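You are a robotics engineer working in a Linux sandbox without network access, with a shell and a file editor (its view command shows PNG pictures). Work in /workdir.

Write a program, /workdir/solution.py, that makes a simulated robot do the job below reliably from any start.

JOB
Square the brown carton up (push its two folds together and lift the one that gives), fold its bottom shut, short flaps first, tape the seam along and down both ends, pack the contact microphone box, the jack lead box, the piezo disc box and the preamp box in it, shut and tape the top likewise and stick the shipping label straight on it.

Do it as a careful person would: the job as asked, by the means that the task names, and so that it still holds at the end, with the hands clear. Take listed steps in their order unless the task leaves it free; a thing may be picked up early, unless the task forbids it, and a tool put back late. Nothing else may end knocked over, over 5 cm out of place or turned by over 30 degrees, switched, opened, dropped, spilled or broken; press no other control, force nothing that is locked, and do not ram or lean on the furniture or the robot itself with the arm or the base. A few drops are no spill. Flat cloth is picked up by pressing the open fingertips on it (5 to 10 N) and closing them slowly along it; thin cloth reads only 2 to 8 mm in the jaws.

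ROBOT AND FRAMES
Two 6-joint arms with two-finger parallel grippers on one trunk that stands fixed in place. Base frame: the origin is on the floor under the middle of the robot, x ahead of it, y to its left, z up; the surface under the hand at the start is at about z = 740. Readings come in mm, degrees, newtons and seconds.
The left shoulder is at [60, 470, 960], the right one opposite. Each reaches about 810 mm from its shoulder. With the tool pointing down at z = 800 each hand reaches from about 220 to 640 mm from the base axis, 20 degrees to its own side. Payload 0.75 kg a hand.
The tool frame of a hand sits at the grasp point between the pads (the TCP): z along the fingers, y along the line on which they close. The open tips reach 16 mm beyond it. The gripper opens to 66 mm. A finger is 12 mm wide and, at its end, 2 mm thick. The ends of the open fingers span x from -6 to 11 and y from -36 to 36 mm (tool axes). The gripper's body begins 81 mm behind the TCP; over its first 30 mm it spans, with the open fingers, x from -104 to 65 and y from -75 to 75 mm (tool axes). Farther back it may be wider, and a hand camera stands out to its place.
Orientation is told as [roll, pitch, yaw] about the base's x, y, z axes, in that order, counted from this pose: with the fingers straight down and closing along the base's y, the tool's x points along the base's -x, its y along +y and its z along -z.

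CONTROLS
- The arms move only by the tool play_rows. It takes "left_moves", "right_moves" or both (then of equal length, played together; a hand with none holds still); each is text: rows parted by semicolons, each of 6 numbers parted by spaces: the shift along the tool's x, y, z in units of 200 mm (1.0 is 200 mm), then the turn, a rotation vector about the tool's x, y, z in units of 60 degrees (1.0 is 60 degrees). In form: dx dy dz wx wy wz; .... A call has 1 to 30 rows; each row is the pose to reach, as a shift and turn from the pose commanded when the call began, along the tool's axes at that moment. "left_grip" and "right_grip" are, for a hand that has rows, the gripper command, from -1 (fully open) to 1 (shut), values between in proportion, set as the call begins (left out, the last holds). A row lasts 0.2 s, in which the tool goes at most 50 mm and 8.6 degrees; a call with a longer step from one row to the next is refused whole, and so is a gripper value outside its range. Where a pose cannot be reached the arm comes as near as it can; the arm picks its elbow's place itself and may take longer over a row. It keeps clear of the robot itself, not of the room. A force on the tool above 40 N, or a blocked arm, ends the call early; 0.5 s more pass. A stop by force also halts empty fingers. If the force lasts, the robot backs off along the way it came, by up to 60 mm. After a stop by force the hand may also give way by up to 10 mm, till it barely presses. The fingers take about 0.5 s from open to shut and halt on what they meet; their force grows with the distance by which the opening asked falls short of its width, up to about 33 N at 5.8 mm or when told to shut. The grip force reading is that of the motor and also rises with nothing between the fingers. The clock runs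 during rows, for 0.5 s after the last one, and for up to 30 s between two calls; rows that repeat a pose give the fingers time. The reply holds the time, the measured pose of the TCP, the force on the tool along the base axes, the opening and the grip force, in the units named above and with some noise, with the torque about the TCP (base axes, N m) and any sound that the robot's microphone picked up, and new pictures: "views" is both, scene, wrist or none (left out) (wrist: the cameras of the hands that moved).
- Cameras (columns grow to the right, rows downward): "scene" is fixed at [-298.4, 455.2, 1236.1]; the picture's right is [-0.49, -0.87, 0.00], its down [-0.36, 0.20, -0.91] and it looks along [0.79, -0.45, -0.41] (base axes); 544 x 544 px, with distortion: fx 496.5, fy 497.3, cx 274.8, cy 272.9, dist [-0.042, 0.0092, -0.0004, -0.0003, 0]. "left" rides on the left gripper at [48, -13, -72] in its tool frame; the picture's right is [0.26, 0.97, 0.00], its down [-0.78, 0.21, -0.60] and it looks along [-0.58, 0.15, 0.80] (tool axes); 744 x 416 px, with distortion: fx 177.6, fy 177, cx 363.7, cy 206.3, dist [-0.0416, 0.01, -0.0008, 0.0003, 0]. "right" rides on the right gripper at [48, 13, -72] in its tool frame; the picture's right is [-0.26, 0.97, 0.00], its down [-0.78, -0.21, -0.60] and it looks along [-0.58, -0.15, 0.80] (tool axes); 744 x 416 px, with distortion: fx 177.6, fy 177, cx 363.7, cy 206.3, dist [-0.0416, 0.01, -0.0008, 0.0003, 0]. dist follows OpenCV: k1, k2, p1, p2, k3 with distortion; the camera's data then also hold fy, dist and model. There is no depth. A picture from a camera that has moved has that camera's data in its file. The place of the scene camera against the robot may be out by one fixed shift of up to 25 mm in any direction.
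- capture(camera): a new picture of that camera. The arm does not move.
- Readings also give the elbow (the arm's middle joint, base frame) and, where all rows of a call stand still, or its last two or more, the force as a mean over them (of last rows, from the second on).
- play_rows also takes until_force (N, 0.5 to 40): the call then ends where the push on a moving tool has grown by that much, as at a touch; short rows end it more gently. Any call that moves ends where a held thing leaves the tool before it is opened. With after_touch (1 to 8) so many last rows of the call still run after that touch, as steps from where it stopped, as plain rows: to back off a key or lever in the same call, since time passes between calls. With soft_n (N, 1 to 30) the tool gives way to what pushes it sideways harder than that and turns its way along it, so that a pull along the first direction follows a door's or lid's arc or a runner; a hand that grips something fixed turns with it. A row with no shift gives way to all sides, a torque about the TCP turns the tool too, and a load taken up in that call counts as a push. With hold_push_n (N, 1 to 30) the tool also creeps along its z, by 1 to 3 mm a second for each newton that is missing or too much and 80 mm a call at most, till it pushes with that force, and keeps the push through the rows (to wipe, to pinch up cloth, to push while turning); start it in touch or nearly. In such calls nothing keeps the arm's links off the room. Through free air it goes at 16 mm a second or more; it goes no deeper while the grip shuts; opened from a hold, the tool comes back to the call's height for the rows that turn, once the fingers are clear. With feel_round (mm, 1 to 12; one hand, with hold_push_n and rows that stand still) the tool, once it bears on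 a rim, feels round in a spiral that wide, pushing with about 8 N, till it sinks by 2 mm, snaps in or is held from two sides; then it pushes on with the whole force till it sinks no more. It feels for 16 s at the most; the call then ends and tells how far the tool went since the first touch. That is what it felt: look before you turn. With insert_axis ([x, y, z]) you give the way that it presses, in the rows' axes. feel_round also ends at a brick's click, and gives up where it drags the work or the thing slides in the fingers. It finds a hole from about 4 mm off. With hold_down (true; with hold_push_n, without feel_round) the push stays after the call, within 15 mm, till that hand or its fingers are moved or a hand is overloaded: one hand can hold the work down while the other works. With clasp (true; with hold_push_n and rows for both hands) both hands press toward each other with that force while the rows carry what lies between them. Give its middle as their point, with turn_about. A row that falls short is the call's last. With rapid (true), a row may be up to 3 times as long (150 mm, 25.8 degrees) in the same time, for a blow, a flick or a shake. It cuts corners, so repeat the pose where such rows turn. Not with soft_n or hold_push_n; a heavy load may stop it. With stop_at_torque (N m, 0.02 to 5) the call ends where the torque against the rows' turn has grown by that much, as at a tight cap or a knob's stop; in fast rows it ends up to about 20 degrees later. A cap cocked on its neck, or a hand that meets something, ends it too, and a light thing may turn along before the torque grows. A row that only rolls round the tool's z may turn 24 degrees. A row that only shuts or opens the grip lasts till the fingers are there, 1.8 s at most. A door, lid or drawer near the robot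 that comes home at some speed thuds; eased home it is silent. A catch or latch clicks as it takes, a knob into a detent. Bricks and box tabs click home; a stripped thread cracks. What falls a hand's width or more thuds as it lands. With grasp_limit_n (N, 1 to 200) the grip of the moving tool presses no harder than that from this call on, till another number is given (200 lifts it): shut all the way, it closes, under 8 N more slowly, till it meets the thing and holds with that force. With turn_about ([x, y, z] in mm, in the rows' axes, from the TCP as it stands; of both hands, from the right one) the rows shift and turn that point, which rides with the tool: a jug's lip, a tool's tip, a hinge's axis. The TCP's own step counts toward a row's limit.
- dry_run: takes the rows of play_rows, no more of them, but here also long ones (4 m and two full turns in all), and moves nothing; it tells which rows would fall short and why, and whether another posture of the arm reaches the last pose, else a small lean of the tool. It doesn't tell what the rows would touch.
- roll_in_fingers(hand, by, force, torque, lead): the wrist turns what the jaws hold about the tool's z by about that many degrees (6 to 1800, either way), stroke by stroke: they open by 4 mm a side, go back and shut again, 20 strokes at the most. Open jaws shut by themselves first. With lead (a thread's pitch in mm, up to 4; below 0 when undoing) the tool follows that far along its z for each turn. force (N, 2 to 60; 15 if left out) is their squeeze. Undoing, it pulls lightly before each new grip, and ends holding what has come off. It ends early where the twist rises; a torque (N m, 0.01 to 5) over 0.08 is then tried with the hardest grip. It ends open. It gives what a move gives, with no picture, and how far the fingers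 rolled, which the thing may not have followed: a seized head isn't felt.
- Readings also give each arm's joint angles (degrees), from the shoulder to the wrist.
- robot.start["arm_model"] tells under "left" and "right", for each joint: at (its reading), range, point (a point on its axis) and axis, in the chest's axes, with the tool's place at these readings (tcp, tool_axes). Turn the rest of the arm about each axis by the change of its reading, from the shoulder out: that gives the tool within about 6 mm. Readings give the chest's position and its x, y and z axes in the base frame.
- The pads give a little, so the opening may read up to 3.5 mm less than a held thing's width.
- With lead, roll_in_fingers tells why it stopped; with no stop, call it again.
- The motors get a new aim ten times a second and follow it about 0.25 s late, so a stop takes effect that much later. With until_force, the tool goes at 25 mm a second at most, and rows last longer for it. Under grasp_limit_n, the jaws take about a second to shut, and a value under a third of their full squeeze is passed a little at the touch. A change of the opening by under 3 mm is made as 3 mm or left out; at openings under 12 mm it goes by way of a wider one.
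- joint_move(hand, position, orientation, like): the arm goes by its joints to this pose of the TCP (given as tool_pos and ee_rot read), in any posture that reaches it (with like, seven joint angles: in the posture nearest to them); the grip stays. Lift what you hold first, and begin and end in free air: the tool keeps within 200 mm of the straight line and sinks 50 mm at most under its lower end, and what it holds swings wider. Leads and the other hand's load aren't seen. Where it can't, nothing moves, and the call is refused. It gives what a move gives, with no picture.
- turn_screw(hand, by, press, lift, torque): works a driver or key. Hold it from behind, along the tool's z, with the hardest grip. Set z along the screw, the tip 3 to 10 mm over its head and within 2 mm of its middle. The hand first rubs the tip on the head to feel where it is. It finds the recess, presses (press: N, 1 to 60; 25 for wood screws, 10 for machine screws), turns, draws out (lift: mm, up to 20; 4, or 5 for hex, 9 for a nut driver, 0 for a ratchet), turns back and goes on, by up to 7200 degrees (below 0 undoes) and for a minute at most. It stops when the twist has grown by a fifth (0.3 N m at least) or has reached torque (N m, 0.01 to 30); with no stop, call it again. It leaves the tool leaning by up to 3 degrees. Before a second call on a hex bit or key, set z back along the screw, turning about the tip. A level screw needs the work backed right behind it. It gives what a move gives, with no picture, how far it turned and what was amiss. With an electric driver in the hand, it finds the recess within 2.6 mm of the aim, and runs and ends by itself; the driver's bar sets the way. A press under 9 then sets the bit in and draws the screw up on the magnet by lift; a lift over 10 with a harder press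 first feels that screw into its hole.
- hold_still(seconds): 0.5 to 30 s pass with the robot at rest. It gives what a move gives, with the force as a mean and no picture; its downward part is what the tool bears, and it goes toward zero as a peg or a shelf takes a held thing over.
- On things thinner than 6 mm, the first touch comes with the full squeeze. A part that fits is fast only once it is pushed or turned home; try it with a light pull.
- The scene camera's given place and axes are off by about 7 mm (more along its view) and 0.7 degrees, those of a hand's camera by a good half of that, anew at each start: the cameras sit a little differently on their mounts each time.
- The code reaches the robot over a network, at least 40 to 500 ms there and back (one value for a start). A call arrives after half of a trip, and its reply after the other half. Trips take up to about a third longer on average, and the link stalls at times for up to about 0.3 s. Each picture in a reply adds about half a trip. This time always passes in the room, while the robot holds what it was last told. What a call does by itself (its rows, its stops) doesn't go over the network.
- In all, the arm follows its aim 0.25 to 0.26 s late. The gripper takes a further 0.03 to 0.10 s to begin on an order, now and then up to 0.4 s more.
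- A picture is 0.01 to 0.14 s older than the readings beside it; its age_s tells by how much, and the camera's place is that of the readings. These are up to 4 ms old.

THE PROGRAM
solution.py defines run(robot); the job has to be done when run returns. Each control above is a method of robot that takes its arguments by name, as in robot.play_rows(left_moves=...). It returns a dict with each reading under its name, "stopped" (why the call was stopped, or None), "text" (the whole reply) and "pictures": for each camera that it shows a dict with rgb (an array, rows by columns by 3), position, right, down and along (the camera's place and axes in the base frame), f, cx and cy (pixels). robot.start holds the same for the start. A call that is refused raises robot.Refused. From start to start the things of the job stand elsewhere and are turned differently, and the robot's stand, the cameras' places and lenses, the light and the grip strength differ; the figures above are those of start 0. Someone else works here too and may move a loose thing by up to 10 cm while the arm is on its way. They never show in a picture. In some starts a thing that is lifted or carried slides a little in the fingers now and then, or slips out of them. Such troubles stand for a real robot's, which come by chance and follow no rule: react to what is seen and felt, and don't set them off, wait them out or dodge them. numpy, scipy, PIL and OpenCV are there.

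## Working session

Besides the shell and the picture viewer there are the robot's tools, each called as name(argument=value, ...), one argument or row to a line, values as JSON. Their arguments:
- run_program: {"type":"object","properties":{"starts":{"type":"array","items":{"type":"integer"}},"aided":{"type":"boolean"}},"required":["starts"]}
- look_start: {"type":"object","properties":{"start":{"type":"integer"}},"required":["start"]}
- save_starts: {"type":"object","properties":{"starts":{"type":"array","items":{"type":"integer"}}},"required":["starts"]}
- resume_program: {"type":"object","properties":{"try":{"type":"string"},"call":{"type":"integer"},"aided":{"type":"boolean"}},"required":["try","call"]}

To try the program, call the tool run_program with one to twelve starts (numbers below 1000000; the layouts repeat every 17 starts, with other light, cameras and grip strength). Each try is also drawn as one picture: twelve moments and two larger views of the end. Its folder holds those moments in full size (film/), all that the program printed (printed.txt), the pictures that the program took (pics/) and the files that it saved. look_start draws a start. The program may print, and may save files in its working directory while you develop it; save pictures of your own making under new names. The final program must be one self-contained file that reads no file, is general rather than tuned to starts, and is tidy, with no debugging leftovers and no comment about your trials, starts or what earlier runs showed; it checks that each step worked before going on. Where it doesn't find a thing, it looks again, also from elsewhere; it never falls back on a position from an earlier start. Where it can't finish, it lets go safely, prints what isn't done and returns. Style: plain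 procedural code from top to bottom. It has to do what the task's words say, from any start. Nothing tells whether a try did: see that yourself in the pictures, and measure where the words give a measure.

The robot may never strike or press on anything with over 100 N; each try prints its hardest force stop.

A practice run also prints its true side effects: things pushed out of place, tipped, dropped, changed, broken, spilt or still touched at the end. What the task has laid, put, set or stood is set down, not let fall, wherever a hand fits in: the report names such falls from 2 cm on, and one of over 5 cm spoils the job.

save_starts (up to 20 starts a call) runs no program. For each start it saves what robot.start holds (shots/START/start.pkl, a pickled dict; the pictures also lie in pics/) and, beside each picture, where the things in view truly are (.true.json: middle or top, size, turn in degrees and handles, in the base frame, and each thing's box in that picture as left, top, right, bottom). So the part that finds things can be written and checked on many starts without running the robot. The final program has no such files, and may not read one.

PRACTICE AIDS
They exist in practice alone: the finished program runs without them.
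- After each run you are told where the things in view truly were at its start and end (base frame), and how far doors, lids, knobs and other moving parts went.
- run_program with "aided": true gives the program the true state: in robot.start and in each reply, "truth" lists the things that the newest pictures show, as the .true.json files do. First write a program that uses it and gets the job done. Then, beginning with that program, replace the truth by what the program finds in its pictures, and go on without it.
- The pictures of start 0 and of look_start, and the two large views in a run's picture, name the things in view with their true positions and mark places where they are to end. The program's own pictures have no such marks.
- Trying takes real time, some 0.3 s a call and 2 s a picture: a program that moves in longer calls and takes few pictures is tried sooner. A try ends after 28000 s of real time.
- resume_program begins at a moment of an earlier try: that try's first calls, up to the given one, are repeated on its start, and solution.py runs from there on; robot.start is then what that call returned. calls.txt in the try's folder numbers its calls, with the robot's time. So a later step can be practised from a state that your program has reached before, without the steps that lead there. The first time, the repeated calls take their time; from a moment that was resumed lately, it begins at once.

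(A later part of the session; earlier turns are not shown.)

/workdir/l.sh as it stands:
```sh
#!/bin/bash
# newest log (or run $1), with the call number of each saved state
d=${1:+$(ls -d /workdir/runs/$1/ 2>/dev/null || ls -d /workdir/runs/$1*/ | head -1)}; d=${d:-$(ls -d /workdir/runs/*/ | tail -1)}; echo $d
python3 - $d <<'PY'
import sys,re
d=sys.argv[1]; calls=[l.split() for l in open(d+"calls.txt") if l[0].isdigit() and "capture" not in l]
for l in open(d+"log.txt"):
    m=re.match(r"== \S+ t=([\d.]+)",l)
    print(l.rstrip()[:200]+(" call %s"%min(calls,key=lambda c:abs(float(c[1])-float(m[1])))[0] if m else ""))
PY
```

```bash
cd /workdir && cat src/3shapes.py src/4route.py
```

```text
# ---------------------------------------------------------------- shapes of things

def solid(corners):
    """A convex body: its faces' planes, which of them are broad enough to show, and points along its edges."""
    corners = np.array(corners, float)
    hull, marks = ConvexHull(corners), []
    faces, numbers = np.unique(hull.equations.round(5), axis=0, return_inverse=True)
    for a, triangle, neighbours in zip(numbers.ravel(), hull.simplices, hull.neighbors):
        for k, b in enumerate(numbers.ravel()[neighbours]):
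            start, end = corners[np.delete(triangle, k)]
            if a < b and norm(end - start) > 5:
                shares = np.linspace(0, 1, 2 * int(norm(end - start) // 9 + 1) + 1)[1::2]
                marks += [(start + t * (end - start), unit(end - start), (a, b)) for t in shares]
    points, ways, pairs = map(np.array, zip(*marks))
    depths = np.ptp(corners @ faces[:, :3].T, axis=0)
    return dict(normals=faces[:, :3], reach=-faces[:, 3], broad=(depths < 4) | (depths.min() > 4),
                points=points, ways=ways, faces=pairs)


def block(x, y, z):
    return solid([(a * x, b * y, c * z) for a in (-0.5, 0.5) for b in (-0.5, 0.5) for c in (-0.5, 0.5)])


def drum(radius, height):
    return solid([radius * heading(a) + b * height * EZ for a in range(0, 360, 15) for b in (-0.5, 0.5)])


LONG, SHORT, DEEP, FLAP, CARD = 210.0, 150.0, 96.0, 76.0, 3.5
WALLS = (block(LONG, CARD, DEEP), block(SHORT, CARD, DEEP - 8))
FLAPS = (block(LONG - 4, CARD, FLAP), block(SHORT - 4, CARD, FLAP))
BOXES = {"contact microphone box": (78, 52, 36), "jack lead box": (84, 50, 32),
         "piezo disc box": (62, 48, 28), "preamp box": (66, 46, 34)}
BOX_SHAPES = {name: block(*size) for name, size in BOXES.items()}
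ROLL, HANDLE, ROLLER = drum(54.5, 48), block(128, 22, 30), V(186.5, -33, 0)
LABEL = block(114, 76, 0.2)
LEAFLET = solid([(x, y, z) for x, z in ((235, 0), (400, 270), (560, 270), (560, 0)) for y in (-250, 230)])
FINGER = [solid([(x, y, z) for xs, ys, z in ends for x in xs for y in ys]) for ends in (
    (((-2, 9), (0, 2), 16), ((-20, 20), (3, 22), -35)), (((-20, 26), (3, 26), -40), ((-24, 34), (4, 28), -66)))]


def finger_parts(pose, width):
    p, R = pose
    return [(shape, p + s * width / 2 * R[:, 1], R * V(1, s, 1)) for s in (-1, 1) for shape in FINGER]


def flaps(end, *angles):
    return {"%s%d" % (end, i): angle for i, angle in enumerate(angles)}


def carton_parts(c):
    """The carton's panels. Its sides count back, left, front, right; flaps are shut at 90 and open at 0."""
    R = about_z(c["phi"]) @ spin(EX * (c["tilt"] - 90))
    z = c["z"] if c["tilt"] else TABLE + CARD + SHORT / 2 * sind(c["theta"])
    middle, a, b = V(c["x"], c["y"], z), LONG / 2 * EX, SHORT / 2 * heading(c["theta"])
    parts = []
    for i, (to_wall, along) in enumerate(((-b, a), (a, b), (b, -a), (-a, -b))):
        along = unit(along)
        out = np.cross(along, EZ)
        wall = to_wall + CARD / 2 * out
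        parts.append((WALLS[i % 2], middle + R @ wall, R @ np.column_stack([along, -out, EZ])))
        for up, angle in ((EZ, c["upper%d" % i]), (-EZ, c["lower%d" % i])):
            way = up * cosd(angle) - out * sind(angle)
            hinge = wall + up * (DEEP / 2 - 4 * (i % 2))
            parts.append((FLAPS[i % 2], middle + R @ (hinge + FLAP / 2 * way),
                          R @ np.column_stack([along, np.cross(way, along), way])))
    return parts


def pose_of(thing):
    p, R = thing.get("base", (ZERO, np.eye(3)))
    return p + R @ V(thing["x"], thing["y"], thing["z"]), R @ about_z(thing["phi"]) @ spin(V(thing["roll"], thing["pitch"], 0))


def parts_of(name, thing):
    """The solids that make up a thing, each as (shape, position, axes)."""
    if name == "carton":
        return carton_parts(thing)
    p, R = pose_of(thing)
    if name == "gun":
        return [(ROLL, p + R @ V(81, 27, 0), R), (HANDLE, p + R @ V(-44, 0, 0), R)]
    return [(LABEL if name == "label" else BOX_SHAPES[name], p, R)]


def planes(parts):
    """The faces of all the parts as normals and offsets, and where each part's faces begin."""
    normals = [shape["normals"] @ R.T for shape, p, R in parts]
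    offsets = [shape["reach"] + n @ p for (shape, p, R), n in zip(parts, normals)]
    return np.vstack(normals), np.concatenate(offsets), np.cumsum([0] + [len(n) for n in normals[:-1]])


def edge_points(parts):
    return np.vstack([p + shape["points"] @ R.T for shape, p, R in parts])


def distance_between(ours, theirs):
    return min(gaps(np.c_[edge_points(a), edge_points(a)[:, 0] * 0], planes(b)).min() for a, b in ((ours, theirs), (theirs, ours)))


# ---------------------------------------------------------------- moves through free air

FINGER_BALLS = V((3, 2, 12, 6), (2, 6, -2, 9), (0, 11, -20, 14), (-6, 15, -48, 16), (18, 15, -52, 16), (2, 14, -70, 18))
HAND_BALLS = V(*[(0, y, -96, 26) for y in (-56, -28, 0, 28, 56)], (-83, 0, -104, 32), (-45, 0, -110, 20),
               (30, 0, -100, 20), (0, 0, -135, 38), (0, 0, -170, 36), (0, 0, -200, 40))
FIXTURES = [(block(3000, 3000, 100), V(0, 0, TABLE - 50), np.eye(3)), (block(550, 1400, 200), V(-100, 0, 738), np.eye(3)),
            (drum(85, 250), V(60, 470, 920), np.eye(3)), (drum(85, 250), V(60, -470, 920), np.eye(3))]
SIDE_WALL = (block(3000, 100, 2000), V(0, -688, 1000), np.eye(3))
CLEARANCE = 18


def camera_place(h):
    return V(48, -13 * SIDE[h], -72)


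def balls(h, q, width=None):
    """Balls (x, y, z, radius) that cover a hand, what it holds and its arm."""
    elbow, wrist, p, R = chain(h, q)
    finger = FINGER_BALLS + V(0, (opening(h) if width is None else width) / 2, 0, 0)
    hand = np.vstack([finger, finger * V(1, -1, 1, 1), HAND_BALLS, np.r_[camera_place(h), 22], S["held"][h]])
    corner = shoulder(h) + 300 * about_z(-SIDE[h] * q[0]) @ V(sind(q[1]), 0, cosd(q[1]))
    arm = between([wrist, elbow], 6) + [corner] + between([corner, shoulder(h)], 6)[:2]
    return np.vstack([np.c_[p + hand[:, :3] @ R.T, hand[:, 3]], np.c_[arm, np.full(len(arm), 42)]])


def obstacles(props=True):
    parts = FIXTURES + (S["props"] + [SIDE_WALL]) * props
    return planes(parts + [part for name in WORLD for part in parts_of(name, WORLD[name])])


def gaps(ours, solids):
    """The distance from a set of balls to each of the solids."""
    normals, offsets, firsts = solids
    return (np.maximum.reduceat(ours[:, :3] @ normals.T - offsets, firsts, axis=1) - ours[:, 3:]).min(axis=0)


def apart(ours, theirs):
    return (np.linalg.norm(ours[:, None, :3] - theirs[:, :3], axis=2) - ours[:, 3:] - theirs[:, 3]).min()


def other(h):
    return HANDS[h == "left"]


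def joint_steps(h, a, b):
    poses = [fk(h, a + (b - a) * t) for t in np.linspace(0, 1, 9)]
    pace = 0.7 if S["holding"][h] else 1
    return int(max(np.abs(b - a).max() / 8, *(steps(u, v, 36 / 8, 7 / 8) for u, v in zip(poses, poses[1:]))) / pace) + 1


def route(h, goal, width, beside):
    """Joint angles along a free way to the goal, while the other arm stands at `beside`; None if there is none."""
    solids, theirs, start = obstacles(), balls(other(h), beside), S["q"][h]

    def room(q):
        ours = balls(h, q, width)
        return np.r_[gaps(ours, solids), apart(ours, theirs) - 10]

    if room(goal)[-1] < 0:
        return None
    need = np.minimum(np.minimum(room(start), room(goal)), CLEARANCE) - 2
    chance = np.random.default_rng(0)
    for attempt in range(400):
        stops = [start, goal]
        if attempt:
            size = 30 + min(attempt, 200)
            stops[1:1] = [ik(h, shifted(fk(h, q), size * (0.6 * chance.normal(size=3) + V(-0.2, 0.3 * SIDE[h], 1))), q) for q in stops]
            if any(q is None or q[2] < min(start[2], goal[2], 45) for q in stops):
                continue
            stops[1:3] = [q + chance.normal(size=6) * attempt / 12 for q in stops[1:3]]
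        plan = [a + (b - a) * t for a, b in zip(stops, stops[1:]) for t in eased(joint_steps(h, a, b))]
        if all(allowed(h, q) and np.all(room(q) >= need) for q in plan):
            return plan
    return None


def schedule(goals, widths):
    """Plans that bring the arms to their goals, together or else one after the other; None if there are none."""
    if len(goals) == 2:
        plans = {h: route(h, goals[h], widths[h], goals[other(h)]) for h in HANDS}
        if all(plans.values()):
            n = max(map(len, plans.values()))
            plans = {h: [S["q"][h]] + plan + plan[-1:] * (n - len(plan)) for h, plan in plans.items()}
            room = [apart(*(balls(h, plans[h][i], widths[h]) for h in HANDS)) for i in range(n + 1)]
            if min(room) >= min(room[0], room[-1], 2 * CLEARANCE) - 2:
                return [{h: plan[1:] for h, plan in plans.items()}]
    for order in (list(goals), list(goals)[::-1]):
        besides = (S["q"][other(order[0])], goals[order[0]])
        turns = [{h: route(h, goals[h], widths[h], beside)} for h, beside in zip(order, besides)]
        if all(plan for plans in turns for plan in plans.values()):
            return turns
    return None


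def swing(goals, grips=None):
    """Take one or both arms through free air to the given joint angles."""
    grips = grips or {}
    if any(q is None for q in goals.values()):
        raise Failed("an arm has no posture for the next step")
    widths = {h: max(opening(h), grips.get(h, 0)) for h in HANDS}
    for attempt in range(4):
        for h in goals:
            if not S["anchored"][h]:
                anchor(h)
            S["trim"][h], S["push"][h] = np.zeros(6), ZERO
        turns = schedule(goals, widths)
        for h in HANDS:
            if turns is None and len(goals) == 2:
                for plans in schedule({h: parked(h)}, widths) or []:
                    drive(plans)
                turns = schedule(goals, widths)
        if turns is None:
            raise Failed("there is no free way for the arms")
        if all(drive(plans, {h: grips[h] for h in plans if h in grips}) for plans in turns):
            astray = [h for h in goals if norm(where(h)[0] - aim(h)[0]) > 24 or angle_between(where(h)[1], aim(h)[1]) > 5]
            if attempt > 1 or not astray:
                return
            log("  ASTRAY %s" % [(h, lag(h).round(), round(angle_between(where(h)[1], aim(h)[1]))) for h in astray])  #dbg
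            for h in astray:
                resync(h)
    raise Failed("an arm is stopped on its way")


def reach(paths, grips=None):
    """Swing to the first pose of each path, in a posture that serves the whole path."""
    swing({h: posture(h, path) for h, path in paths.items()}, grips)


def viewpoint(h, beside, target, distance, azimuth=0, elevation=70, roll=0):
    """Joint angles for a look at the target, from as near the wanted direction as the arm can get.

    The azimuth counts from the arm's shoulder toward the far side of the table. The other arm stands at `beside`.
    """
    home, solids, theirs = bearing(shoulder(h) - target), obstacles(), balls(other(h), beside, 66)
    for lower, share, more in ((a, b, c) for b in (1, 0.5, 0) for c in (0, 50, 100) for a in range(0, 36, 5)):
        up = elevation - lower
        away = heading(home - SIDE[h] * azimuth * share) * cosd(up) + EZ * sind(up)
        R = frame(-away, heading(home) - 0.5 * EZ) @ about_z(roll * SIDE[h] * share) @ frame(V(-0.22, 0.06 * SIDE[h], 1), EX).T
        q = posture(h, [(target + (distance + more) * away - R @ camera_place(h), R)])
        if q is not None and q[2] > 35:
            ours = balls(h, q, 66)
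            if gaps(ours, solids).min() > CLEARANCE and apart(ours, theirs) > 50:
                return q
    return None


def turn_to(views):
    """Bring the hands' cameras to their views, each given by the arguments of viewpoint."""
    goals = {}
    for h, view in views.items():
        q = viewpoint(h, goals.get(other(h), parked(other(h)) if other(h) in views else S["q"][other(h)]), *view)
        goals[h] = parked(h) if q is None else q
    swing(goals)


def parked(h):
    return branches(h, (V(340, 330 * SIDE[h], 1000), frame(-EZ, -EX)))[0]
```

```bash
cd /workdir && cat src/7carton.py
```

```text
# ---------------------------------------------------------------- squaring and folding the carton

BENCH = (385.0, -25.0)
PLACE = (379.0, -36.0, 140.0)


def glide(poses, keys, n=6, pushes=None, **options):
    """Move the hands through poses(*key) along the keys; pushes(*key) gives the forces wanted at each key."""
    paths = [poses(*key) for key in between(keys, n)]
    forces = [pushes(*key) for key in between(keys, n)] if pushes else None
    return play({h: [entry[h] for entry in paths] for h in paths[0]}, push=forces, **options)


def withdraw(hands, by):
    """Let go of any push and move the hands away, and toward their shoulders where the reach demands it."""
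    goals = {}
    for h in hands:
        resync(h)
        home = unit(level(shoulder(h) - aim(h)[0]))
        choices = [shifted(aim(h), by + back * home) for back in (0, 10, 25, 50)]
        goals[h] = next((goal for goal in choices if follow(h, line(aim(h), goal, evenly(8)), S["q"][h])), aim(h))
    go(goals, 15)


def paths_of(poses, keys):
    return {h: [poses(*key)[h] for key in keys] for h in poses(*keys[0])}


def headroom(paths, width, *but):
    """How far the hands, without their fingers, keep from the room and the things along the paths; -99 if out of reach."""
    plans, solids = {h: trace(h, path) for h, path in paths.items()}, planes(FIXTURES + things_about(*but))
    if not all(plans.values()):
        return -99
    return min(gaps(balls(h, q, width)[2 * len(FINGER_BALLS):], solids).min() for h, plan in plans.items() for q in plan)


def things_about(*but):
    return S["props"] + [SIDE_WALL] + [part for name in WORLD if name not in but for part in parts_of(name, WORLD[name])]


def spread_tube(force):
    """Push the two folds together, lift the right one and, if it gives, swing it well up so that the tube stays open."""
    c = WORLD["carton"]
    u, w, flat = heading(c["phi"]), heading(c["phi"] - 90), c["theta"]
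    corner = V(c["x"], c["y"], TABLE) - (LONG - SHORT * cosd(flat)) / 2 * u
    edges = {"left": V(-1.5, 0, 16), "right": V(-5.5, 0, 4)}

    def poses(lane, theta, gap, lift, lean_left, lean_right, *forces):
        left = frame(-u * sind(lean_left) - EZ * cosd(lean_left), u)
        right = frame(u * sind(lean_right) - EZ * cosd(lean_right), -u)
        foot = corner + lane * w + lift * EZ
        return {"left": (foot + (LONG + gap) * u + 10 * sind(lean_left) * EZ - left @ edges["left"], left),
                "right": (foot - (SHORT * cosd(theta) + gap) * u + (7 + SHORT * sind(theta)) * EZ - right @ edges["right"], right)}

    def pushes(*key):
        return {"left": -key[-2] * u - key[-1] * EZ, "right": key[-2] * u}

    def room(lane):
        hands = poses(lane, flat, 5, 0, 25, -2)
        return min(distance_between(finger_parts(pose, 0), things_about("carton")) for pose in hands.values())

    def span():
        return norm(np.subtract(*[where(h)[0] + where(h)[1] @ edges[h] for h in HANDS]))

    lane = max(range(-36, 37, 6), key=lambda lane: min(room(lane), 10) - abs(lane) / 20)
    log("lane %d room %.0f" % (lane, room(lane)))  #dbg
    down, push, lift, swing_up, back = ([(lane, *key) for key in keys] for keys in (
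        [(flat, 5, 70, 25, -2, 0, 0), (flat, 5, 14, 25, -2, 0, 0)],
        [(flat, 5, 0, 25, -2, 0, 2), (flat, 0, 0, 25, -2, 4, 4), (flat, 0, 0, 25, -2, force, 5)],
        [(flat + 4, 0, 0, 25, -2, force, 5), (flat + 10, 0, 0, 25, -2, force, 5), (flat + 24, 0, 0, 25, -2, 0.6 * force, 4)],
        [(48, 0, 0, 27, 3, 5, 3), (66, 0, 0, 30, 8, 2, 2), (44, 0, 0, 27, 3, 0, 0), (22, 0, 0, 25, -2, 0, 0), (22, 6, 10, 25, -2, 0, 0)],
        [(flat, 0, 0, 25, -2, 5, 2), (flat, 3, 0, 25, -2, 0, 0)]))
    if not reach_for("carton", LYING, paths_of(poses, down + push + lift + swing_up), 0):
        return
    glide(poses, down, 5)
    settle(HANDS)
    if glide(poses, down[-1:] + push, 4, pushes) and span() > LONG + SHORT - 8:
        before = span()
        show("pushed %.1f" % before)  #dbg
        if glide(poses, push[-1:] + lift, 5, pushes):
            show("lifted %.1f" % span())  #dbg
            gave = 4 < before - span() < 30
            glide(poses, lift[-1:] + (swing_up if gave else back), 6, pushes)
            if gave:
                c.update(zip("xy", corner + (LONG - SHORT * cosd(20)) / 2 * u), theta=20)
    withdraw(HANDS, 70 * EZ)


def stand_up():
    """Pinch the upper layer's near flap and swing the tube upright about its far end."""
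    c = WORLD["carton"]
    start, height = V(c["x"], c["y"], TABLE) + (DEEP / 2 + FLAP) * heading(c["phi"] - 90), 5 + SHORT * sind(c["theta"])
    end = V(BENCH[0] - 25, np.clip(c["y"], -62, BENCH[1]), TABLE)

    def poses(tilt, lift, back):
        share = (tilt / 90) ** 2
        R = about_z((c["phi"] - 90) * (1 - share))
        flap = R @ about_y(45 + tilt / 2)
        hinge = start + (end - start) * share + lift * EZ + R @ about_y(tilt) @ V(-DEEP - FLAP, 0, height)
        return {"right": (hinge - (FLAP - 8) * flap[:, 0] - back * R[:, 0], frame(flap @ heading(50), flap @ heading(-40)))}

    path = [(0, 10, 20), (0, -38, 20), (0, -38, 0), (0, 0, 0), (20, 6, 0), (45, 10, 0), (70, 14, 0), (90, 14, 0), (90, -2, 0)]
    log("room %.0f" % headroom(paths_of(poses, path), 62, "carton"))  #dbg
    swing({"left": parked("left")})
    if not reach_for("carton", LYING, paths_of(poses, path), 62):
        return
    if glide(poses, path[:3], 5):
        show("in")  #dbg
        glide(poses, path[2:4], 3, grips={"right": 0})
        stay(["right"])
        show("shut")  #dbg
        if opening("right") > 1 and glide(poses, path[3:], 6):
            show("stood")  #dbg
            c.update(x=end[0] + CARD + SHORT / 2 * sind(c["theta"]), y=end[1], z=TABLE + FLAP + DEEP / 2, phi=90, tilt=90)
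    grip(["right"], 40)
    withdraw(["right"], -55 * aim("right")[1][:, 2])


def twist_square(beyond):
    """Hold both short flaps, turn them past square against the creases' spring, and back."""
    c = WORLD["carton"]

    def poses(x, y, phi, theta, lift):
        out = heading(phi + theta - 90)
        return {h: (V(x, y, c["z"] + DEEP / 2 + FLAP - 12 + lift) + SIDE[h] * (104 * heading(phi) + 1.5 * out),
                    frame(-EZ, heading(phi + theta)) @ about_y(-14 * (h == "left"))) for h in HANDS}

    now, (x, y) = (c["x"], c["y"], c["phi"], c["theta"]), BENCH
    keys = [(*now, 36), (*now, 22), (*now, 0), (*now, 10), (x, y, 90, (c["theta"] + 90) / 2, 10), (x, y, 92, 90, 10), (x, y, 95, beyond, 10),
            (x, y, 100, 88, 10), (x, y, 100, 88, -2), (x, y, 100, 88, 40)]
    if not reach_for("carton", UPRIGHT, paths_of(poses, keys), 32):
        return
    glide(poses, keys[:3], 4)
    grip(HANDS, 0)
    show("pinched")  #dbg
    if min(map(opening, HANDS)) > 1:
        glide(poses, keys[2:7], 8)
        show("twisted")  #dbg
        glide(poses, keys[6:9], 8)
        c.update(x=x, y=y, phi=100, theta=88)
    grip(HANDS, 40)
    go({h: shifted(aim(h), 40 * EZ) for h in HANDS}, 12)


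def crease_short_flaps(place, gap):
    """Fold both short flaps in and pinch their creases, so that they stay down; carry the carton to (x, y, phi) by them."""
    c = WORLD["carton"]

    def poses(x, y, phi, lift, left, right, radius, width, lean):
        hands, ahead = {}, heading(phi - 90) * max(radius - 44, 0) / 150
        for h, angle in zip(HANDS, (left, right)):
            out = SIDE[h] * heading(phi)
            hinge = V(x, y, c["z"] + DEEP / 2 - 4 + lift) + LONG / 2 * out
            up, side = EZ * cosd(lean) + out * sind(lean), out * cosd(lean) - EZ * sind(lean)
            hands[h] = tip(on_flap(hinge, out, angle, radius, 4) + width / 2 * side, frame(ahead - up, heading(phi + 90)))
        return hands

    now, rest = (c["x"], c["y"], c["phi"], 0), np.minimum(V(c["upper1"], c["upper3"]) - 12, 60)
    pinch, there = (156, 156, 33, gap, 22), (*place, 0)
    keys = [(*now, *rest, 100, 66, 25), (*now, *rest, 58, 66, 25), (*now, *(rest + 90) / 2, 52, 66, 25), (*now, 90, 90, 46, 66, 25),
            (*now, 120, 120, 40, 66, 25), (*now, *pinch), (*now[:3], 6, *pinch), (*place, 6, *pinch), (*there, *pinch),
            (*there, 110, 110, 42, 66, 25), (*there, 60, 60, 55, 66, 25), (*there, 45, 45, 85, 66, 25)]
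    log("room %.0f" % headroom(paths_of(poses, keys), 66, "carton"))  #dbg
    if not reach_for("carton", UPRIGHT, paths_of(poses, keys), 66):
        return
    glide(poses, keys[:6], 5)
    grip(HANDS, gap, 4)
    show("creased")  #dbg
    glide(poses, keys[5:9], 7)
    grip(HANDS, 66, 2)
    glide(poses, keys[8:], 4)
    c.update(zip(("x", "y", "phi"), place), upper1=95, upper3=95)


def on_flap(hinge, out, angle, radius, above):
    return hinge + radius * (EZ * cosd(angle) - out * sind(angle)) + above * (out * cosd(angle) + EZ * sind(angle))


def carton_top():
    """The middle of the carton's top, the way to its left end and the way to its back."""
    c = WORLD["carton"]
    return V(c["x"], c["y"], c["z"] + DEEP / 2), heading(c["phi"]), heading(c["phi"] - 90)


def shut_long_flaps():
    """Fold the front flap with the right hand and the back flap with the left, which then holds both down.

    The left hand first braces the back flap low down, with about the force that a flap takes. Tells whether they are shut.
    """
    top, u, v = carton_top()
    force = 5 if abs(WORLD["carton"]["upper2"]) < 18 else 2.5
    right, left = frame(v * sind(42) - EZ * cosd(42), u) @ about_y(17), frame(-EZ * cosd(40) - u * sind(40), u)

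    def poses(back, back_radius, front, front_radius, *forces):
        hinge = top + (SHORT + CARD) / 2 * v
        behind = on_flap(hinge, v, back, back_radius, 2) if back > 0 else on_flap(hinge, v, back, FLAP, 2) + (back_radius - FLAP) * EZ
        return {"left": tip(behind + max(back, 0) / 3.6 * u - 33 * v + 3.5 * EZ, left),
                "right": tip(on_flap(top - (SHORT + CARD) / 2 * v, -v, front, front_radius, 4) - max(front, 0) / 5 * u
                             - 33 * (v * cosd(42) + EZ * sind(42)), right)}

    def pushes(*key):
        return {"left": -key[4] * v - key[5] * EZ, "right": key[4] * v - key[6] * EZ}

    back, front = (min(WORLD["carton"][flap], 0) - 8 for flap in ("upper0", "upper2"))
    low, first = 40 - back / 7, min(-max(back, front) / 14, 2.5)
    keys = [(back, 110, front, 115, 0, 0, 0), (back, low, front, 57, 0, 0, 0), (back * 0.6, low, front * 0.6, 57, first, 0, 0),
            (back * 0.3, 42, front * 0.3, 57, first, 0, 0), (0, 41, 0, 57, first, 0, 0),
            (2, 40, 14, 57, force, 0, 0), (2, 40, 28, 58, force, 0, 2), (2, 40, 45, 56, 0.8 * force, 0, 4),
            (2, 40, 68, 50, 0.35 * force, 0, 5), (0, 40, 90, 45, 0.35 * force, 0, 8), (0, 57, 90, 45, 1, 0, 8),
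            (14, 58, 90, 45, force + 1, 0, 8), (28, 59, 90, 45, force + 1, 2, 8), (45, 56, 90, 45, 0.8 * force, 4, 8),
            (68, 50, 90, 45, 2, 7, 8), (90, 44, 90, 45, 0, 10, 8), (90, 44, 90, 45, 0, 16, 0)]
    log("room %.0f" % headroom(paths_of(poses, keys), 66, "carton"))  #dbg
    if not reach_for("carton", UPRIGHT, paths_of(poses, keys), 66):
        return False
    glide(poses, keys[:2], 6)
    for last, key in zip(keys[1:], keys[2:]):
        if not (glide(poses, [last, key], 4, pushes) and catch_up(v)):
            withdraw(["left"], 30 * v + 65 * EZ)
            withdraw(["right"], 70 * (EZ - v))
            return False
        log("   %s lag %s" % (np.round(key[:4]), [np.round(lag(h) @ np.c_[u, v, EZ]).astype(int).tolist() for h in HANDS]) + " " + true_carton({t["name"]: t for t in S["robot"].capture(camera="scene").get("truth") or []}) if S.get("draw") else "")  #dbg
    relax("left")
    go({"right": shifted(aim("right"), 70 * (EZ - v))}, 15)
    show("long")  #dbg
    c = WORLD["carton"]
    c.update(flaps("upper", 90, 92, 90, 92), theta=90)
    if locate("carton", [snap("right"), snap("scene")], SHUT, 0) and abs(lag("left")[2]) < 8:
        return True
    withdraw(["left"], 80 * EZ)
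    return False


def hold_down(pose, force):
    """Set the left fingertips down at the pose and press."""
    path = line(aim("left"), pose, evenly(5)) + [pose] * 3
    play({"left": path}, push=[{"left": -force * share * EZ} for share in (0, 0, 0, 0, 0.15, 0.5, 0.85, 1)])
    correct("left", EZ)


def hold_long_flaps():
    """Hold long flaps that are already shut. Tells whether the hand bears on them."""
    top, u, v = carton_top()
    pose = tip(top + 25 * u + 5 * EZ, frame(-EZ * cosd(40) - u * sind(40), u))
    if not reach_for("carton", SHUT, {"left": [shifted(pose, 75 * EZ), pose]}, 66):
        return False
    go({"left": shifted(pose, 25 * EZ)}, 10)
    hold_down(pose, 16)
    if abs(lag("left")[2]) < 8:
        return True
    withdraw(["left"], 80 * EZ)
    return False


def catch_up(way):
    """Push harder, or less hard, till both hands have got as far along the way as they were aimed. Tells whether they do."""
    for _ in range(5):
        late = [h for h in HANDS if abs(lag(h) @ way) > 5]
        if not late:
            return True
        log("     late %s" % [(h[0], round(lag(h) @ way)) for h in late])  #dbg
        for h in late:
            correct(h, EZ)
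        if not stay(HANDS, 2):
            return False
    return max(abs(lag(h) @ way) for h in HANDS) < 9
```

```bash
cd /workdir && ./l.sh 099_start45 | cut -c1-220 | sed -n 1,400p | grep -v "^ *[0-9]* *roller" | awk 'NR>60' | head -220
```

```text
  -142 -50 -40 read [-142,-1,-51] F [-2,1,-1] w 21.8 true [-139,-3,-49] lean -40 tip -0 c [4,-2] L[1,-3,-10]
  see#74 carton 0.76 [381,-46,867] phi 144 th 90 90/92/90/92 || [377,-45,864] yaw -36 tilt 90 phi 145 th 92 b 78/92/78/91 t ?/-1/?/?
  -130 -50 -40 read [-129,0,-54] F [-15,16,-4] w 21.8 true [-127,-2,-53] lean -40 tip -0 c [4,-2] L[1,-3,-9]
  -120 -50 -40 read [-114,-3,-49] F [-14,9,-7] w 21.8 true [-114,-5,-53] lean -38 tip -1 c [6,-2] L[-1,-2,-6] r
  -120 -32 -38 read [-108,0,-30] F [-8,4,-9] w 21.9 true [-114,-4,-39] lean -34 tip -0 c [8,-1] L[-3,-2,-3] r
  -120 -12 -30 read [-105,1,-10] F [-17,14,-4] w 21.9 true [-115,-3,-19] lean -25 tip -1 c [8,-1] L[-3,-2,-3] r
  -120  -6 -26 read [-105,3,-3] F [-12,14,-2] w 21.9 true [-114,0,-10] lean -21 tip -0 c [8,-1] L[-3,-1,-3]
  -116   9 -21 read [-105,1,8] F [-9,15,0] w 21.9 true [-114,-4,2] lean -16 tip -0 c [8,-1] L[-3,-1,-4]
  -114  11 -21 read [-103,1,10] F [-9,14,-1] w 21.9 true [-111,-3,4] lean -16 tip -1 c [8,-1] L[-3,-2,-3]
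  -110  11 -21 read [-100,1,10] F [-8,14,0] w 21.9 true [-110,-2,3] lean -16 tip -1 c [8,-1] L[-3,-2,-3]
  -108  12 -21 read [-100,1,11] F [-10,13,-2] w 21.9 true [-110,-4,4] lean -16 tip -0 c [8,-1] L[-3,-2,-3]
  -104  14 -21 read [-99,0,12] F [-10,14,-1] w 21.9 true [-110,-4,5] lean -15 tip -1 c [8,-1] L[-3,-2,-3]
  -102  16 -21 read [-99,-1,14] F [-10,14,-1] w 21.9 true [-109,-5,8] lean -15 tip -1 c [8,-1] L[-3,-2,-3]
   -98  16 -21 read [-98,-1,15] F [-12,13,0] w 21.9 true [-107,-4,10] lean -15 tip -1 c [8,-1] L[-3,-2,-3]
   -96  16 -21 read [-98,-1,15] F [-11,13,-1] w 21.9 true [-107,-6,9] lean -15 tip -1 c [8,-1] L[-2,-2,-3]
   -92  16 -21 read [-98,-1,15] F [-12,12,0] w 21.9 true [-109,-4,8] lean -14 tip -1 c [8,-1] L[-2,-2,-3]
   -90  16 -21 read [-94,-2,14] F [-11,12,0] w 21.9 true [-104,-6,9] lean -14 tip -1 c [10,-1] L[-3,-2,-3]
   -86  14 -20 read [-95,-4,9] F [-10,12,2] w 21.9 true [-105,-7,4] lean -13 tip -1 c [10,-2] L[-2,-1,-3]
   -80  14 -18 read [-95,-6,8] F [-9,9,7] w 21.9 true [-105,-10,3] lean -11 tip -1 c [11,-3] L[-2,0,-4]
  see#76 gun 0.49* [-0,0,-0] phi 0 tilt 94 || err [5, 5, -2] yaw 44 tilt 91
cant 0 grasp [-8.8 -1.7 -8. ] [114.4  36.6 130.7]
   -55  14 -16 read [-94,-7,8] F [-14,9,9] w 21.9 true [-105,-12,4] lean -7 tip -1 c [11,-3] L[-2,0,-4]
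  FAILED the tape gun is held up
== taped t=480.0 call 242
   !! 504.0 stopped in row 5 (right hand): the held thing left the tool; the commanded pose is now the measured one
  DROPPED gun
  see#78 gun 0.94 [392,-389,772] phi 1
tilt 0 -1 slack 15
  see#80 gun 0.91 [392,-388,770] phi 1 tilt 0 || err [6, 3, 1] yaw -0 tilt 0
gun t=526.7 | r [395,-389,764] off [-1,0,-1] F [2,0,4] w 21.8
  see#82 gun 0.77* [-2,1,-2] phi -0 tilt 19 || err [6, 5, 1] yaw -2 tilt 19
== gun+ t=530.8 call 261
  see#83 carton 0.75 [374,-46,867] phi 144 th 88 90/92/90/92 || [369,-42,864] yaw -36 tilt 90 phi 144 th 89 b 74/92/74/91 t ?/-1/2/?
  see#85 gun 0.66* [-0,-0,-1] phi -0 tilt 90 || err [5, 2, -2] yaw 38 tilt 91
cant 0 grasp [ 0.6 -1.2 -5.7] [158.5  32.7  93.2]
  -142 -50 -40 read [-145,-1,-48] F [2,-1,-2] w 21.8 true [-142,-2,-46] lean -40 tip -1 c [6,0] L[1,1,-14] snap
  see#86 carton 0.78 [373,-44,867] phi 144 th 88 90/92/90/92 || [369,-42,864] yaw -36 tilt 90 phi 144 th 89 b 73/92/73/91 t ?/-1/2/?
  -130 -50 -40 read [-130,-1,-52] F [-11,11,-7] w 21.8 true [-128,-3,-51] lean -40 tip -1 c [5,-1] L[1,1,-13]
  -120 -50 -40 read [-115,-2,-49] F [-17,11,-6] w 21.9 true [-115,-3,-51] lean -39 tip -1 c [7,-1] L[-1,0,-10] r
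  -120 -32 -38 read [-111,0,-30] F [-8,4,-11] w 22.1 true [-112,-3,-33] lean -36 tip -1 c [9,-1] L[-3,0,-8] r
  -120 -12 -30 read [-109,1,-11] F [-14,10,-5] w 22.3 true [-113,1,-15] lean -27 tip -2 c [9,-1] L[-3,0,-8] r
  -120  -6 -26 read [-108,3,-2] F [-11,11,-3] w 22.3 true [-112,2,-5] lean -24 tip -2 c [9,-1] L[-3,1,-8]
  -116   9 -21 read [-105,2,8] F [-9,11,-4] w 21.9 true [-107,0,6] lean -19 tip -1 c [9,-1] L[-3,1,-7]
  -114   9 -21 read [-105,0,8] F [-9,12,-3] w 21.9 true [-108,-1,6] lean -19 tip -2 c [9,-1] L[-3,0,-7]
  -110  11 -21 read [-105,0,8] F [-9,10,-4] w 21.9 true [-107,-1,7] lean -19 tip -2 c [9,-1] L[-3,0,-7]
  -108  13 -21 read [-104,0,11] F [-9,11,-3] w 21.9 true [-107,0,9] lean -18 tip -2 c [9,-1] L[-3,0,-6]
  -104  15 -21 read [-105,-1,13] F [-10,10,-3] w 21.9 true [-105,-1,11] lean -18 tip -2 c [9,-1] L[-3,0,-6]
  -102  16 -21 read [-104,-1,13] F [-9,10,-3] w 21.9 true [-105,-3,12] lean -18 tip -2 c [9,-1] L[-3,0,-6]
   -98  16 -21 read [-104,-2,15] F [-11,10,-3] w 21.9 true [-105,-2,13] lean -18 tip -2 c [9,-1] L[-3,0,-6]
   -96  16 -21 read [-104,-2,14] F [-11,11,-2] w 21.9 true [-105,-3,14] lean -18 tip -2 c [9,-1] L[-3,0,-6]
   -92  16 -21 read [-102,-2,15] F [-11,11,-1] w 21.9 true [-102,-3,15] lean -18 tip -2 c [10,-2] L[-3,0,-6]
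   -90  14 -21 read [-102,-2,16] F [-11,10,-2] w 21.9 true [-103,-2,14] lean -17 tip -3 c [10,-2] L[-3,0,-6]
   -86  16 -21 read [-99,-2,17] F [-11,9,0] w 21.9 true [-84,-2,19] lean -20 tip -2 c [10,-2] L[-3,0,-6]
   -84  14 -21 read [-69,1,19] F [-8,11,0] w 21.9 true [-68,-2,20] lean -21 tip -1 c [10,-2] L[-3,0,-5]
   -80  14 -20 read [-70,0,16] F [-7,9,1] w 21.8 true [-67,-2,19] lean -21 tip -2 c [10,-2] L[-3,0,-5]
   -80  14 -18 read [-71,-2,12] F [-5,8,3] w 21.8 true [-67,-3,14] lean -19 tip -1 c [10,-2] L[-2,1,-6] r
  see#88 gun 0.63* [1,0,0] phi 0 tilt 91 || err [6, 2, -3] yaw 41 tilt 91
cant 0 grasp [ 1.5 -1.1 -5.4] [157.6  32.7  96.4]
   -55  14 -16 read [-58,-2,11] F [-5,7,6] w 21.9 true [-52,-4,14] lean -16 tip -1 c [10,-2] L[-1,2,-7] r
   -30  14 -15 read [-30,0,10] F [-5,7,4] w 21.9 true [-23,-2,14] lean -16 tip -1 c [10,-2] L[-1,1,-7] r
behind t=604.7 | l [407,17,931] off [1,-3,3] F [0,2,23] w 66.0
  see#89 carton 0.75 [370,-43,867] phi 145 th 87 90/92/90/92 || [364,-40,864] yaw -35 tilt 90 phi 145 th 89 b 86/92/86/91 t 0/?/?/?
     5  14 -12 read [6,-1,10] F [-4,7,5] w 21.9 true [15,-4,14] lean -14 tip -1 c [7,-2] L[2,1,-3] r
    40  14  -5 read [42,-2,10] F [-2,6,7] w 21.9 true [51,-5,15] lean -7 tip -1 c [7,-3] L[2,1,-3] r
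    70  14  12 read [65,0,12] F [-3,-5,3] w 21.8 true [72,-7,15] lean 13 tip 0 c [7,-7] L[2,0,-3] r
  see#90 carton 0.87 [366,-45,867] phi 146 th 88 90/92/90/92 || [360,-44,864] yaw -35 tilt 90 phi 145 th 89 b 86/92/87/91 t -4/-1/?/?
    92  14  28 read [87,2,12] F [-5,-6,0] w 21.8 true [90,-6,16] lean 29 tip 0 c [5,-1] L[2,0,-3] r
   108  13  40 read [121,1,4] F [-6,-8,-6] w 21.8 true [124,-7,7] lean 38 tip -0 c [5,-1] L[2,0,-3] r
   118  -3  48 read [122,0,-8] F [-7,-7,-5] w 21.8 true [124,-6,-3] lean 46 tip -1 c [5,-1] L[2,0,-2]
   122  -8  53 read [121,1,-14] F [-6,-8,-5] w 21.8 true [126,-7,-12] lean 50 tip -1 c [5,-1] L[2,0,-2]
  see#91 carton 0.81 [364,-45,867] phi 146 th 89 90/92/90/92 || [360,-45,864] yaw -35 tilt 90 phi 145 th 89 b 86/92/87/91 t -5/?/?/?
   120 -12  57 read [111,1,-17] F [-1,-7,-2] w 22.4 true [123,-5,-22] lean 51 tip -1 c [3,0] L[1,1,-3] r
   120 -22  57 read [107,1,-22] F [6,1,-1] w 22.8 true [123,-8,-31] lean 52 tip 0 c [3,0] L[2,1,-3]
   120 -32  57 read [106,2,-31] F [7,1,0] w 23.0 true [124,-9,-42] lean 51 tip 1 c [3,0] L[1,1,-2] r
   120 -41  57 read [105,0,-40] F [5,0,0] w 23.0 true [123,-13,-50] lean 52 tip 1 c [3,0] L[2,1,-2]
   120 -50  57 read [105,2,-49] F [5,0,0] w 23.0 true [124,-11,-59] lean 51 tip 1 c [3,0] L[2,1,-2]
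   120 -50  46 read [104,2,-50] F [9,10,-6] w 23.0 true [124,-10,-57] lean 41 tip 1 c [3,0] L[2,1,-2]
   122 -50  36 read [107,-1,-50] F [7,9,-6] w 23.0 true [129,-12,-54] lean 30 tip 1 c [3,0] L[2,1,-2]
   150 -40  32 read [156,-2,-42] F [1,0,-10] w 23.0 true [177,-13,-43] lean 25 tip 1 c [3,0] L[1,1,-2]
   150  39  15 read [153,2,39] F [2,2,-9] w 22.8 true [174,-10,43] lean 9 tip 1 c [3,0] L[1,1,-2] snap
== taped+ t=640.1 call 358
laid back t=659.9 | r [400,-390,766] off [-2,-2,1] F [-4,-1,10] w 21.8
  see#94 carton 0.88 [361,-42,867] phi 145 th 91 88/92/89/92 || [356,-44,864] yaw -35 tilt 90 phi 145 th 89 b 86/92/86/91 t -1/-1/2/?
  see#97 carton 0.84 [361,-42,867] phi 145 th 90 90/92/90/92 || [356,-44,864] yaw -35 tilt 90 phi 145 th 89 b 86/92/86/91 t ?/-1/2/1
  tails 1 0.80
  tails -1 0.45
== s5 t=687.6 call 376
  room l 21 slab step 51/56 ball 0 at [221, 141, 885] | r 5 gun0 step 3/47 ball 5 at [432, -327, 832]
  see#100 carton 0.74* [361,-42,867] phi 145 th 90 90/92/90/92 || [356,-44,864] yaw -35 tilt 90 phi 145 th 89 b 86/92/86/91 t ?/-1/?/1
clasp 1 t=707.6 | l [319,68,847] off [-2,-1,-1] F [-9,16,4] w 66.0 | r [405,-153,849] off [3,-1,1] F [4,-12,2] w 66.0
up 1 t=710.1 | l [374,99,915] off [-3,-2,-1] F [-2,8,-7] w 66.0 | r [425,-133,917] off [2,-3,2] F [5,-10,-6] w 66.0
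rolled -6 t=719.3 | l [381,101,971] off [-1,-1,0] F [-8,13,0] w 66.0 | r [412,-127,971] off [-6,4,0] F [-8,-12,0] w 66.0
  see#103 carton 0.80 [387,-10,792] phi 80 th 89 -4/-2/-4/1 || [382,-14,795] yaw -101 tilt 86 phi 79 th 89 b ?/90/?/90 t -1/-1/1/1
== flipped t=739.7 call 392
  see#106 carton 0.77 [384,-13,792] phi 79 th 92 -7/-6/-3/2 || [382,-14,795] yaw -101 tilt 86 phi 79 th 89 b 86/?/?/90 t -1/-1/1/1
pinch t=762.2 | l [473,26,908] off [2,0,3] F [2,-1,3] w 2.4 | r [303,-47,906] off [0,0,1] F [-1,-2,3] w 2.4
  see#109 carton 0.70* [377,-49,792] phi 140 th 90 2/-2/8/1 || [372,-50,795] yaw -41 tilt 86 phi 139 th 89 b 86/?/?/90 t -40/-1/-60/1
  see#112 carton 0.50* [376,-49,794] phi 139 th 91 2/-5/3/1 || [372,-50,795] yaw -41 tilt 86 phi 139 th 89 b 86/?/?/90 t -40/-1/-60/1
  unseen: support 0.48 of 183
pinch t=805.2 | l [390,43,904] off [1,1,-1] F [0,0,2] w 0.0 | r [365,-142,902] off [-1,-2,-3] F [1,0,2] w 0.0
  see#115 carton 0.68* [375,-49,792] phi 139 th 91 4/-2/9/1 || [372,-50,795] yaw -41 tilt 86 phi 139 th 89 b 86/90/?/? t -40/-1/-60/1
  see#118 carton 0.49* [377,-50,794] phi 139 th 91 2/-5/4/1 || [372,-50,795] yaw -41 tilt 86 phi 139 th 89 b 86/90/?/? t -40/-1/-60/1
  unseen: support 0.25 of 169
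pinch t=833.6 | l [388,42,903] off [0,0,-2] F [-2,2,2] w 0.0 | r [362,-140,904] off [0,0,-1] F [0,-1,2] w 0.0
  see#121 carton 0.71* [376,-49,792] phi 139 th 91 4/-2/8/1 || [372,-50,795] yaw -41 tilt 86 phi 139 th 89 b 86/90/?/? t -40/-1/-60/1
  see#124 carton 0.46* [376,-50,794] phi 139 th 91 2/-5/2/2 || [372,-50,795] yaw -41 tilt 86 phi 139 th 89 b 86/?/?/90 t -40/-1/-60/1
  unseen: support 0.37 of 182
pinch t=862.3 | l [389,41,903] off [0,-1,-1] F [-2,3,1] w 0.0 | r [363,-140,904] off [0,0,-1] F [1,1,4] w 0.0
  see#127 carton 0.72* [375,-49,792] phi 138 th 92 5/-2/8/1 || [372,-50,795] yaw -41 tilt 86 phi 139 th 89 b 86/90/?/? t -40/-1/-60/1
FAILED in turning the carton over: the long flaps are in the way
```

```bash
cd /workdir && ls runs/099_start45 runs/099_start45/film | head -80; cat src/90pack.py | sed -n 1,100p
```

```text
runs/099_start45:
calls.txt
ends.jpg
film
film.png
log.txt
pics
printed.txt
see_001_car.jpg
see_029_car.jpg
see_032_car.jpg
see_034_car.jpg
see_037_car.jpg
see_040_car.jpg
see_043_car.jpg
see_046_car.jpg
see_049_car.jpg
see_052_car.jpg
see_055_car.jpg
see_058_car.jpg
see_060_car.jpg
see_070_gun.jpg
see_071_car.jpg
see_074_car.jpg
see_076_gun.jpg
see_083_car.jpg
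see_085_gun.jpg
see_086_car.jpg
see_088_gun.jpg
see_089_car.jpg
see_090_car.jpg
see_091_car.jpg
see_094_car.jpg
see_097_car.jpg
see_100_car.jpg
see_103_car.jpg
see_106_car.jpg
see_109_car.jpg
see_112_car.jpg
see_115_car.jpg
see_118_car.jpg
see_121_car.jpg
see_124_car.jpg
see_127_car.jpg
shots.pkl
solution.py
state_flipped.pkl
state_gun+.pkl
state_gun.pkl
state_s0.pkl
state_s1.pkl
state_s2.pkl
state_s3.pkl
state_s4.pkl
state_s5.pkl
state_shut.pkl
state_spread.pkl
state_taped+.pkl
state_taped.pkl

runs/099_start45/film:
00_0s.png
01_450s.png
02_532s.png
03_575s.png
04_589s.png
05_617s.png
06_627s.png
07_678s.png
08_702s.png
09_790s.png
10_829s.png
11_895s.png
# ---------------------------------------------------------------- turning over and packing

SLOTS = {"contact microphone box": (35, 0, -15, 16, 0), "jack lead box": (-35, 0, 15, 16, 0),
         "piezo disc box": (37, 90, 10, 12, 36), "preamp box": (-37, -90, -10, 12, 32)}
BOX_IN_HAND = dict(x=5, y=1, z=4, phi=2, roll=2, pitch=6)
FLOOR = TABLE + 7.5


def cradle(place, flip):
    """Cradle two opposite corners in the open jaws and carry the carton to (x, y, phi).

    With flip it is rolled half a turn about that diagonal on the way, onto its taped end.
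    """
    c, corner = WORLD["carton"], V(LONG / 2 + CARD, SHORT / 2 + CARD)
    skew, z = bearing(corner), TABLE + (CARD + DEEP) / 2 if flip else c["z"]

    def poses(x, y, z, diagonal, roll, gap, force):
        T, pitch, hands = spin(roll * heading(diagonal)), 32 * cosd(roll) if flip else 55, {}
        for h in HANDS:
            out, up = SIDE[h] * T @ heading(diagonal + skew - 45), T @ EZ
            edge = V(x, y, z) + (-28 if flip else 22) * up + SIDE[h] * norm(corner) * heading(diagonal)
            hands[h] = tip(edge + out * (gap - 33 + 6 * abs(sind(pitch))), frame(-out * cosd(pitch) - up * sind(pitch), up))
        return hands

    def pushes(*key):
        return {h: -SIDE[h] * key[-1] * heading(key[3]) for h in HANDS}

    def stations(pose, *keys):
        return [(*np.add(pose, (0, 0, up, 0, 0)), gap, force) for up, gap, force in keys]

    def span():  #dbg
        return norm(np.subtract(*[where(h)[0] for h in HANDS])) - norm(np.subtract(*[aim(h)[0] for h in HANDS]))  #dbg

    now, end = (c["x"], c["y"], c["z"], c["phi"] - skew, 0), (*place[:2], z, place[2] + (skew if flip else -skew), 180 * flip)
    clasp = stations(now, (60, 45, 0), (0, 45, 0), (0, 0, 0), (0, 0, 10))
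    air = [(400, -15, 935, 100, angle, 0, 10) for angle in range(0, 181, 15)] if flip else stations(now, (18, 0, 10))
    down = stations(end, (18, 0, 10), (-5, 0, 10), (0, 0, 0), (16, 42, 0), (70, 46, 0))
    why(paths_of(poses, clasp + air + down), 66, "carton")  #dbg
    if not reach_for("carton", SHUT, paths_of(poses, clasp + air + down), 66):
        return
    glide(poses, clasp, 6, pushes)
    show("clasp %.0f" % span())  #dbg
    glide(poses, clasp[-1:] + air[:1], 8, pushes)
    show("up %.0f" % span())  #dbg
    if flip:
        glide(poses, air, 2, pushes)
        show("rolled %.0f" % span())  #dbg
        c.update(z=z, **flaps("upper", 0, 0, 0, 0), **flaps("lower", 90, 90, 90, 90))
    glide(poses, air[-1:] + down[:1], 13, pushes)
    glide(poses, down, 5, pushes)
    c.update(zip(("x", "y", "phi"), place))


def spread_long_flaps(place):
    """Pinch the long flaps, turn the carton to (x, y, phi) by them, and bend them outward to make room for the hand."""
    c = WORLD["carton"]

    def poses(x, y, phi, lift, angle, radius, lean, along, width, *forces):
        hands = {}
        for h in HANDS:
            u, out = SIDE[h] * heading(phi), SIDE[h] * heading(phi - 90)
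            hinge = V(x, y, c["z"] + DEEP / 2 + lift) + (SHORT + CARD) / 2 * out + along * u
            up, side = EZ * cosd(lean) + out * sind(lean), out * cosd(lean) - EZ * sind(lean)
            hands[h] = tip(on_flap(hinge, out, angle, radius, -min(width, 2)) + width / 2 * side, frame(-up * cosd(20) - u * sind(20), u))
        return hands

    def pushes(*key):
        return {h: SIDE[h] * key[-2] * heading(key[2] - 90) - key[-1] * EZ for h in HANDS}

    now = (c["x"], c["y"], c["phi"])
    keys = [(*now, 0, 0, 105, 0, 45, 0, 0, 0), (*now, 0, 0, 50, 0, 45, 0, 0, 0), (*now, 6, 0, 50, 0, 45, 0, 0, 0), (*place, 6, 0, 50, 0, 45, 0, 0, 0)]
    keys += [(*place, *key) for key in (
        (-2, 0, 50, 0, 45, 0, 0, 0), (0, 9, 54, 0, 45, 30, 0, 0), (0, 9, 54, 0, 0, 30, 0, 0), (0, -14, 54, 10, 0, 30, 3, 0),
        (0, -38, 54, 24, 0, 30, 4, 2), (0, -60, 54, 28, 0, 30, 2, 4), (0, -85, 56, 25, 0, 30, 0, 5), (0, -105, 56, 15, 0, 30, -1, 5),
        (0, -60, 56, 15, 0, 30, 0, 0), (0, -25, 105, 15, 0, 30, 0, 0))]
    if not reach_for("carton", UPRIGHT, paths_of(poses, keys), 40):
        return
    glide(poses, keys[:2], 5)
    grip(HANDS, 0)
    show("pinch")  #dbg
    if min(map(opening, HANDS)) < 1:
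        grip(HANDS, 40)
        withdraw(HANDS, 55 * EZ)
        return
    glide(poses, keys[1:3], 2)
    glide(poses, keys[2:4], 12)
    glide(poses, keys[3:5], 4)
    grip(HANDS, 30)
    glide(poses, keys[4:], 5, pushes)
    c.update(zip(("x", "y", "phi"), place), upper0=-50, upper2=-50)


def pitched(roll, pitch):
    """Tool axes that point down, leaning about the x axis by roll and toward it by pitch."""
    return spin(roll * EX) @ frame(V(-sind(pitch), 0, -cosd(pitch)), EX)


def slot_pose(name):
    """The tool's pose that sets the held box down in its slot. The hand leans clear of the carton's wall."""
    (top, u, v), (across, turn, roll, pitch, under), (place, axes) = carton_top(), SLOTS[name], S["grasp"]["left"]
```

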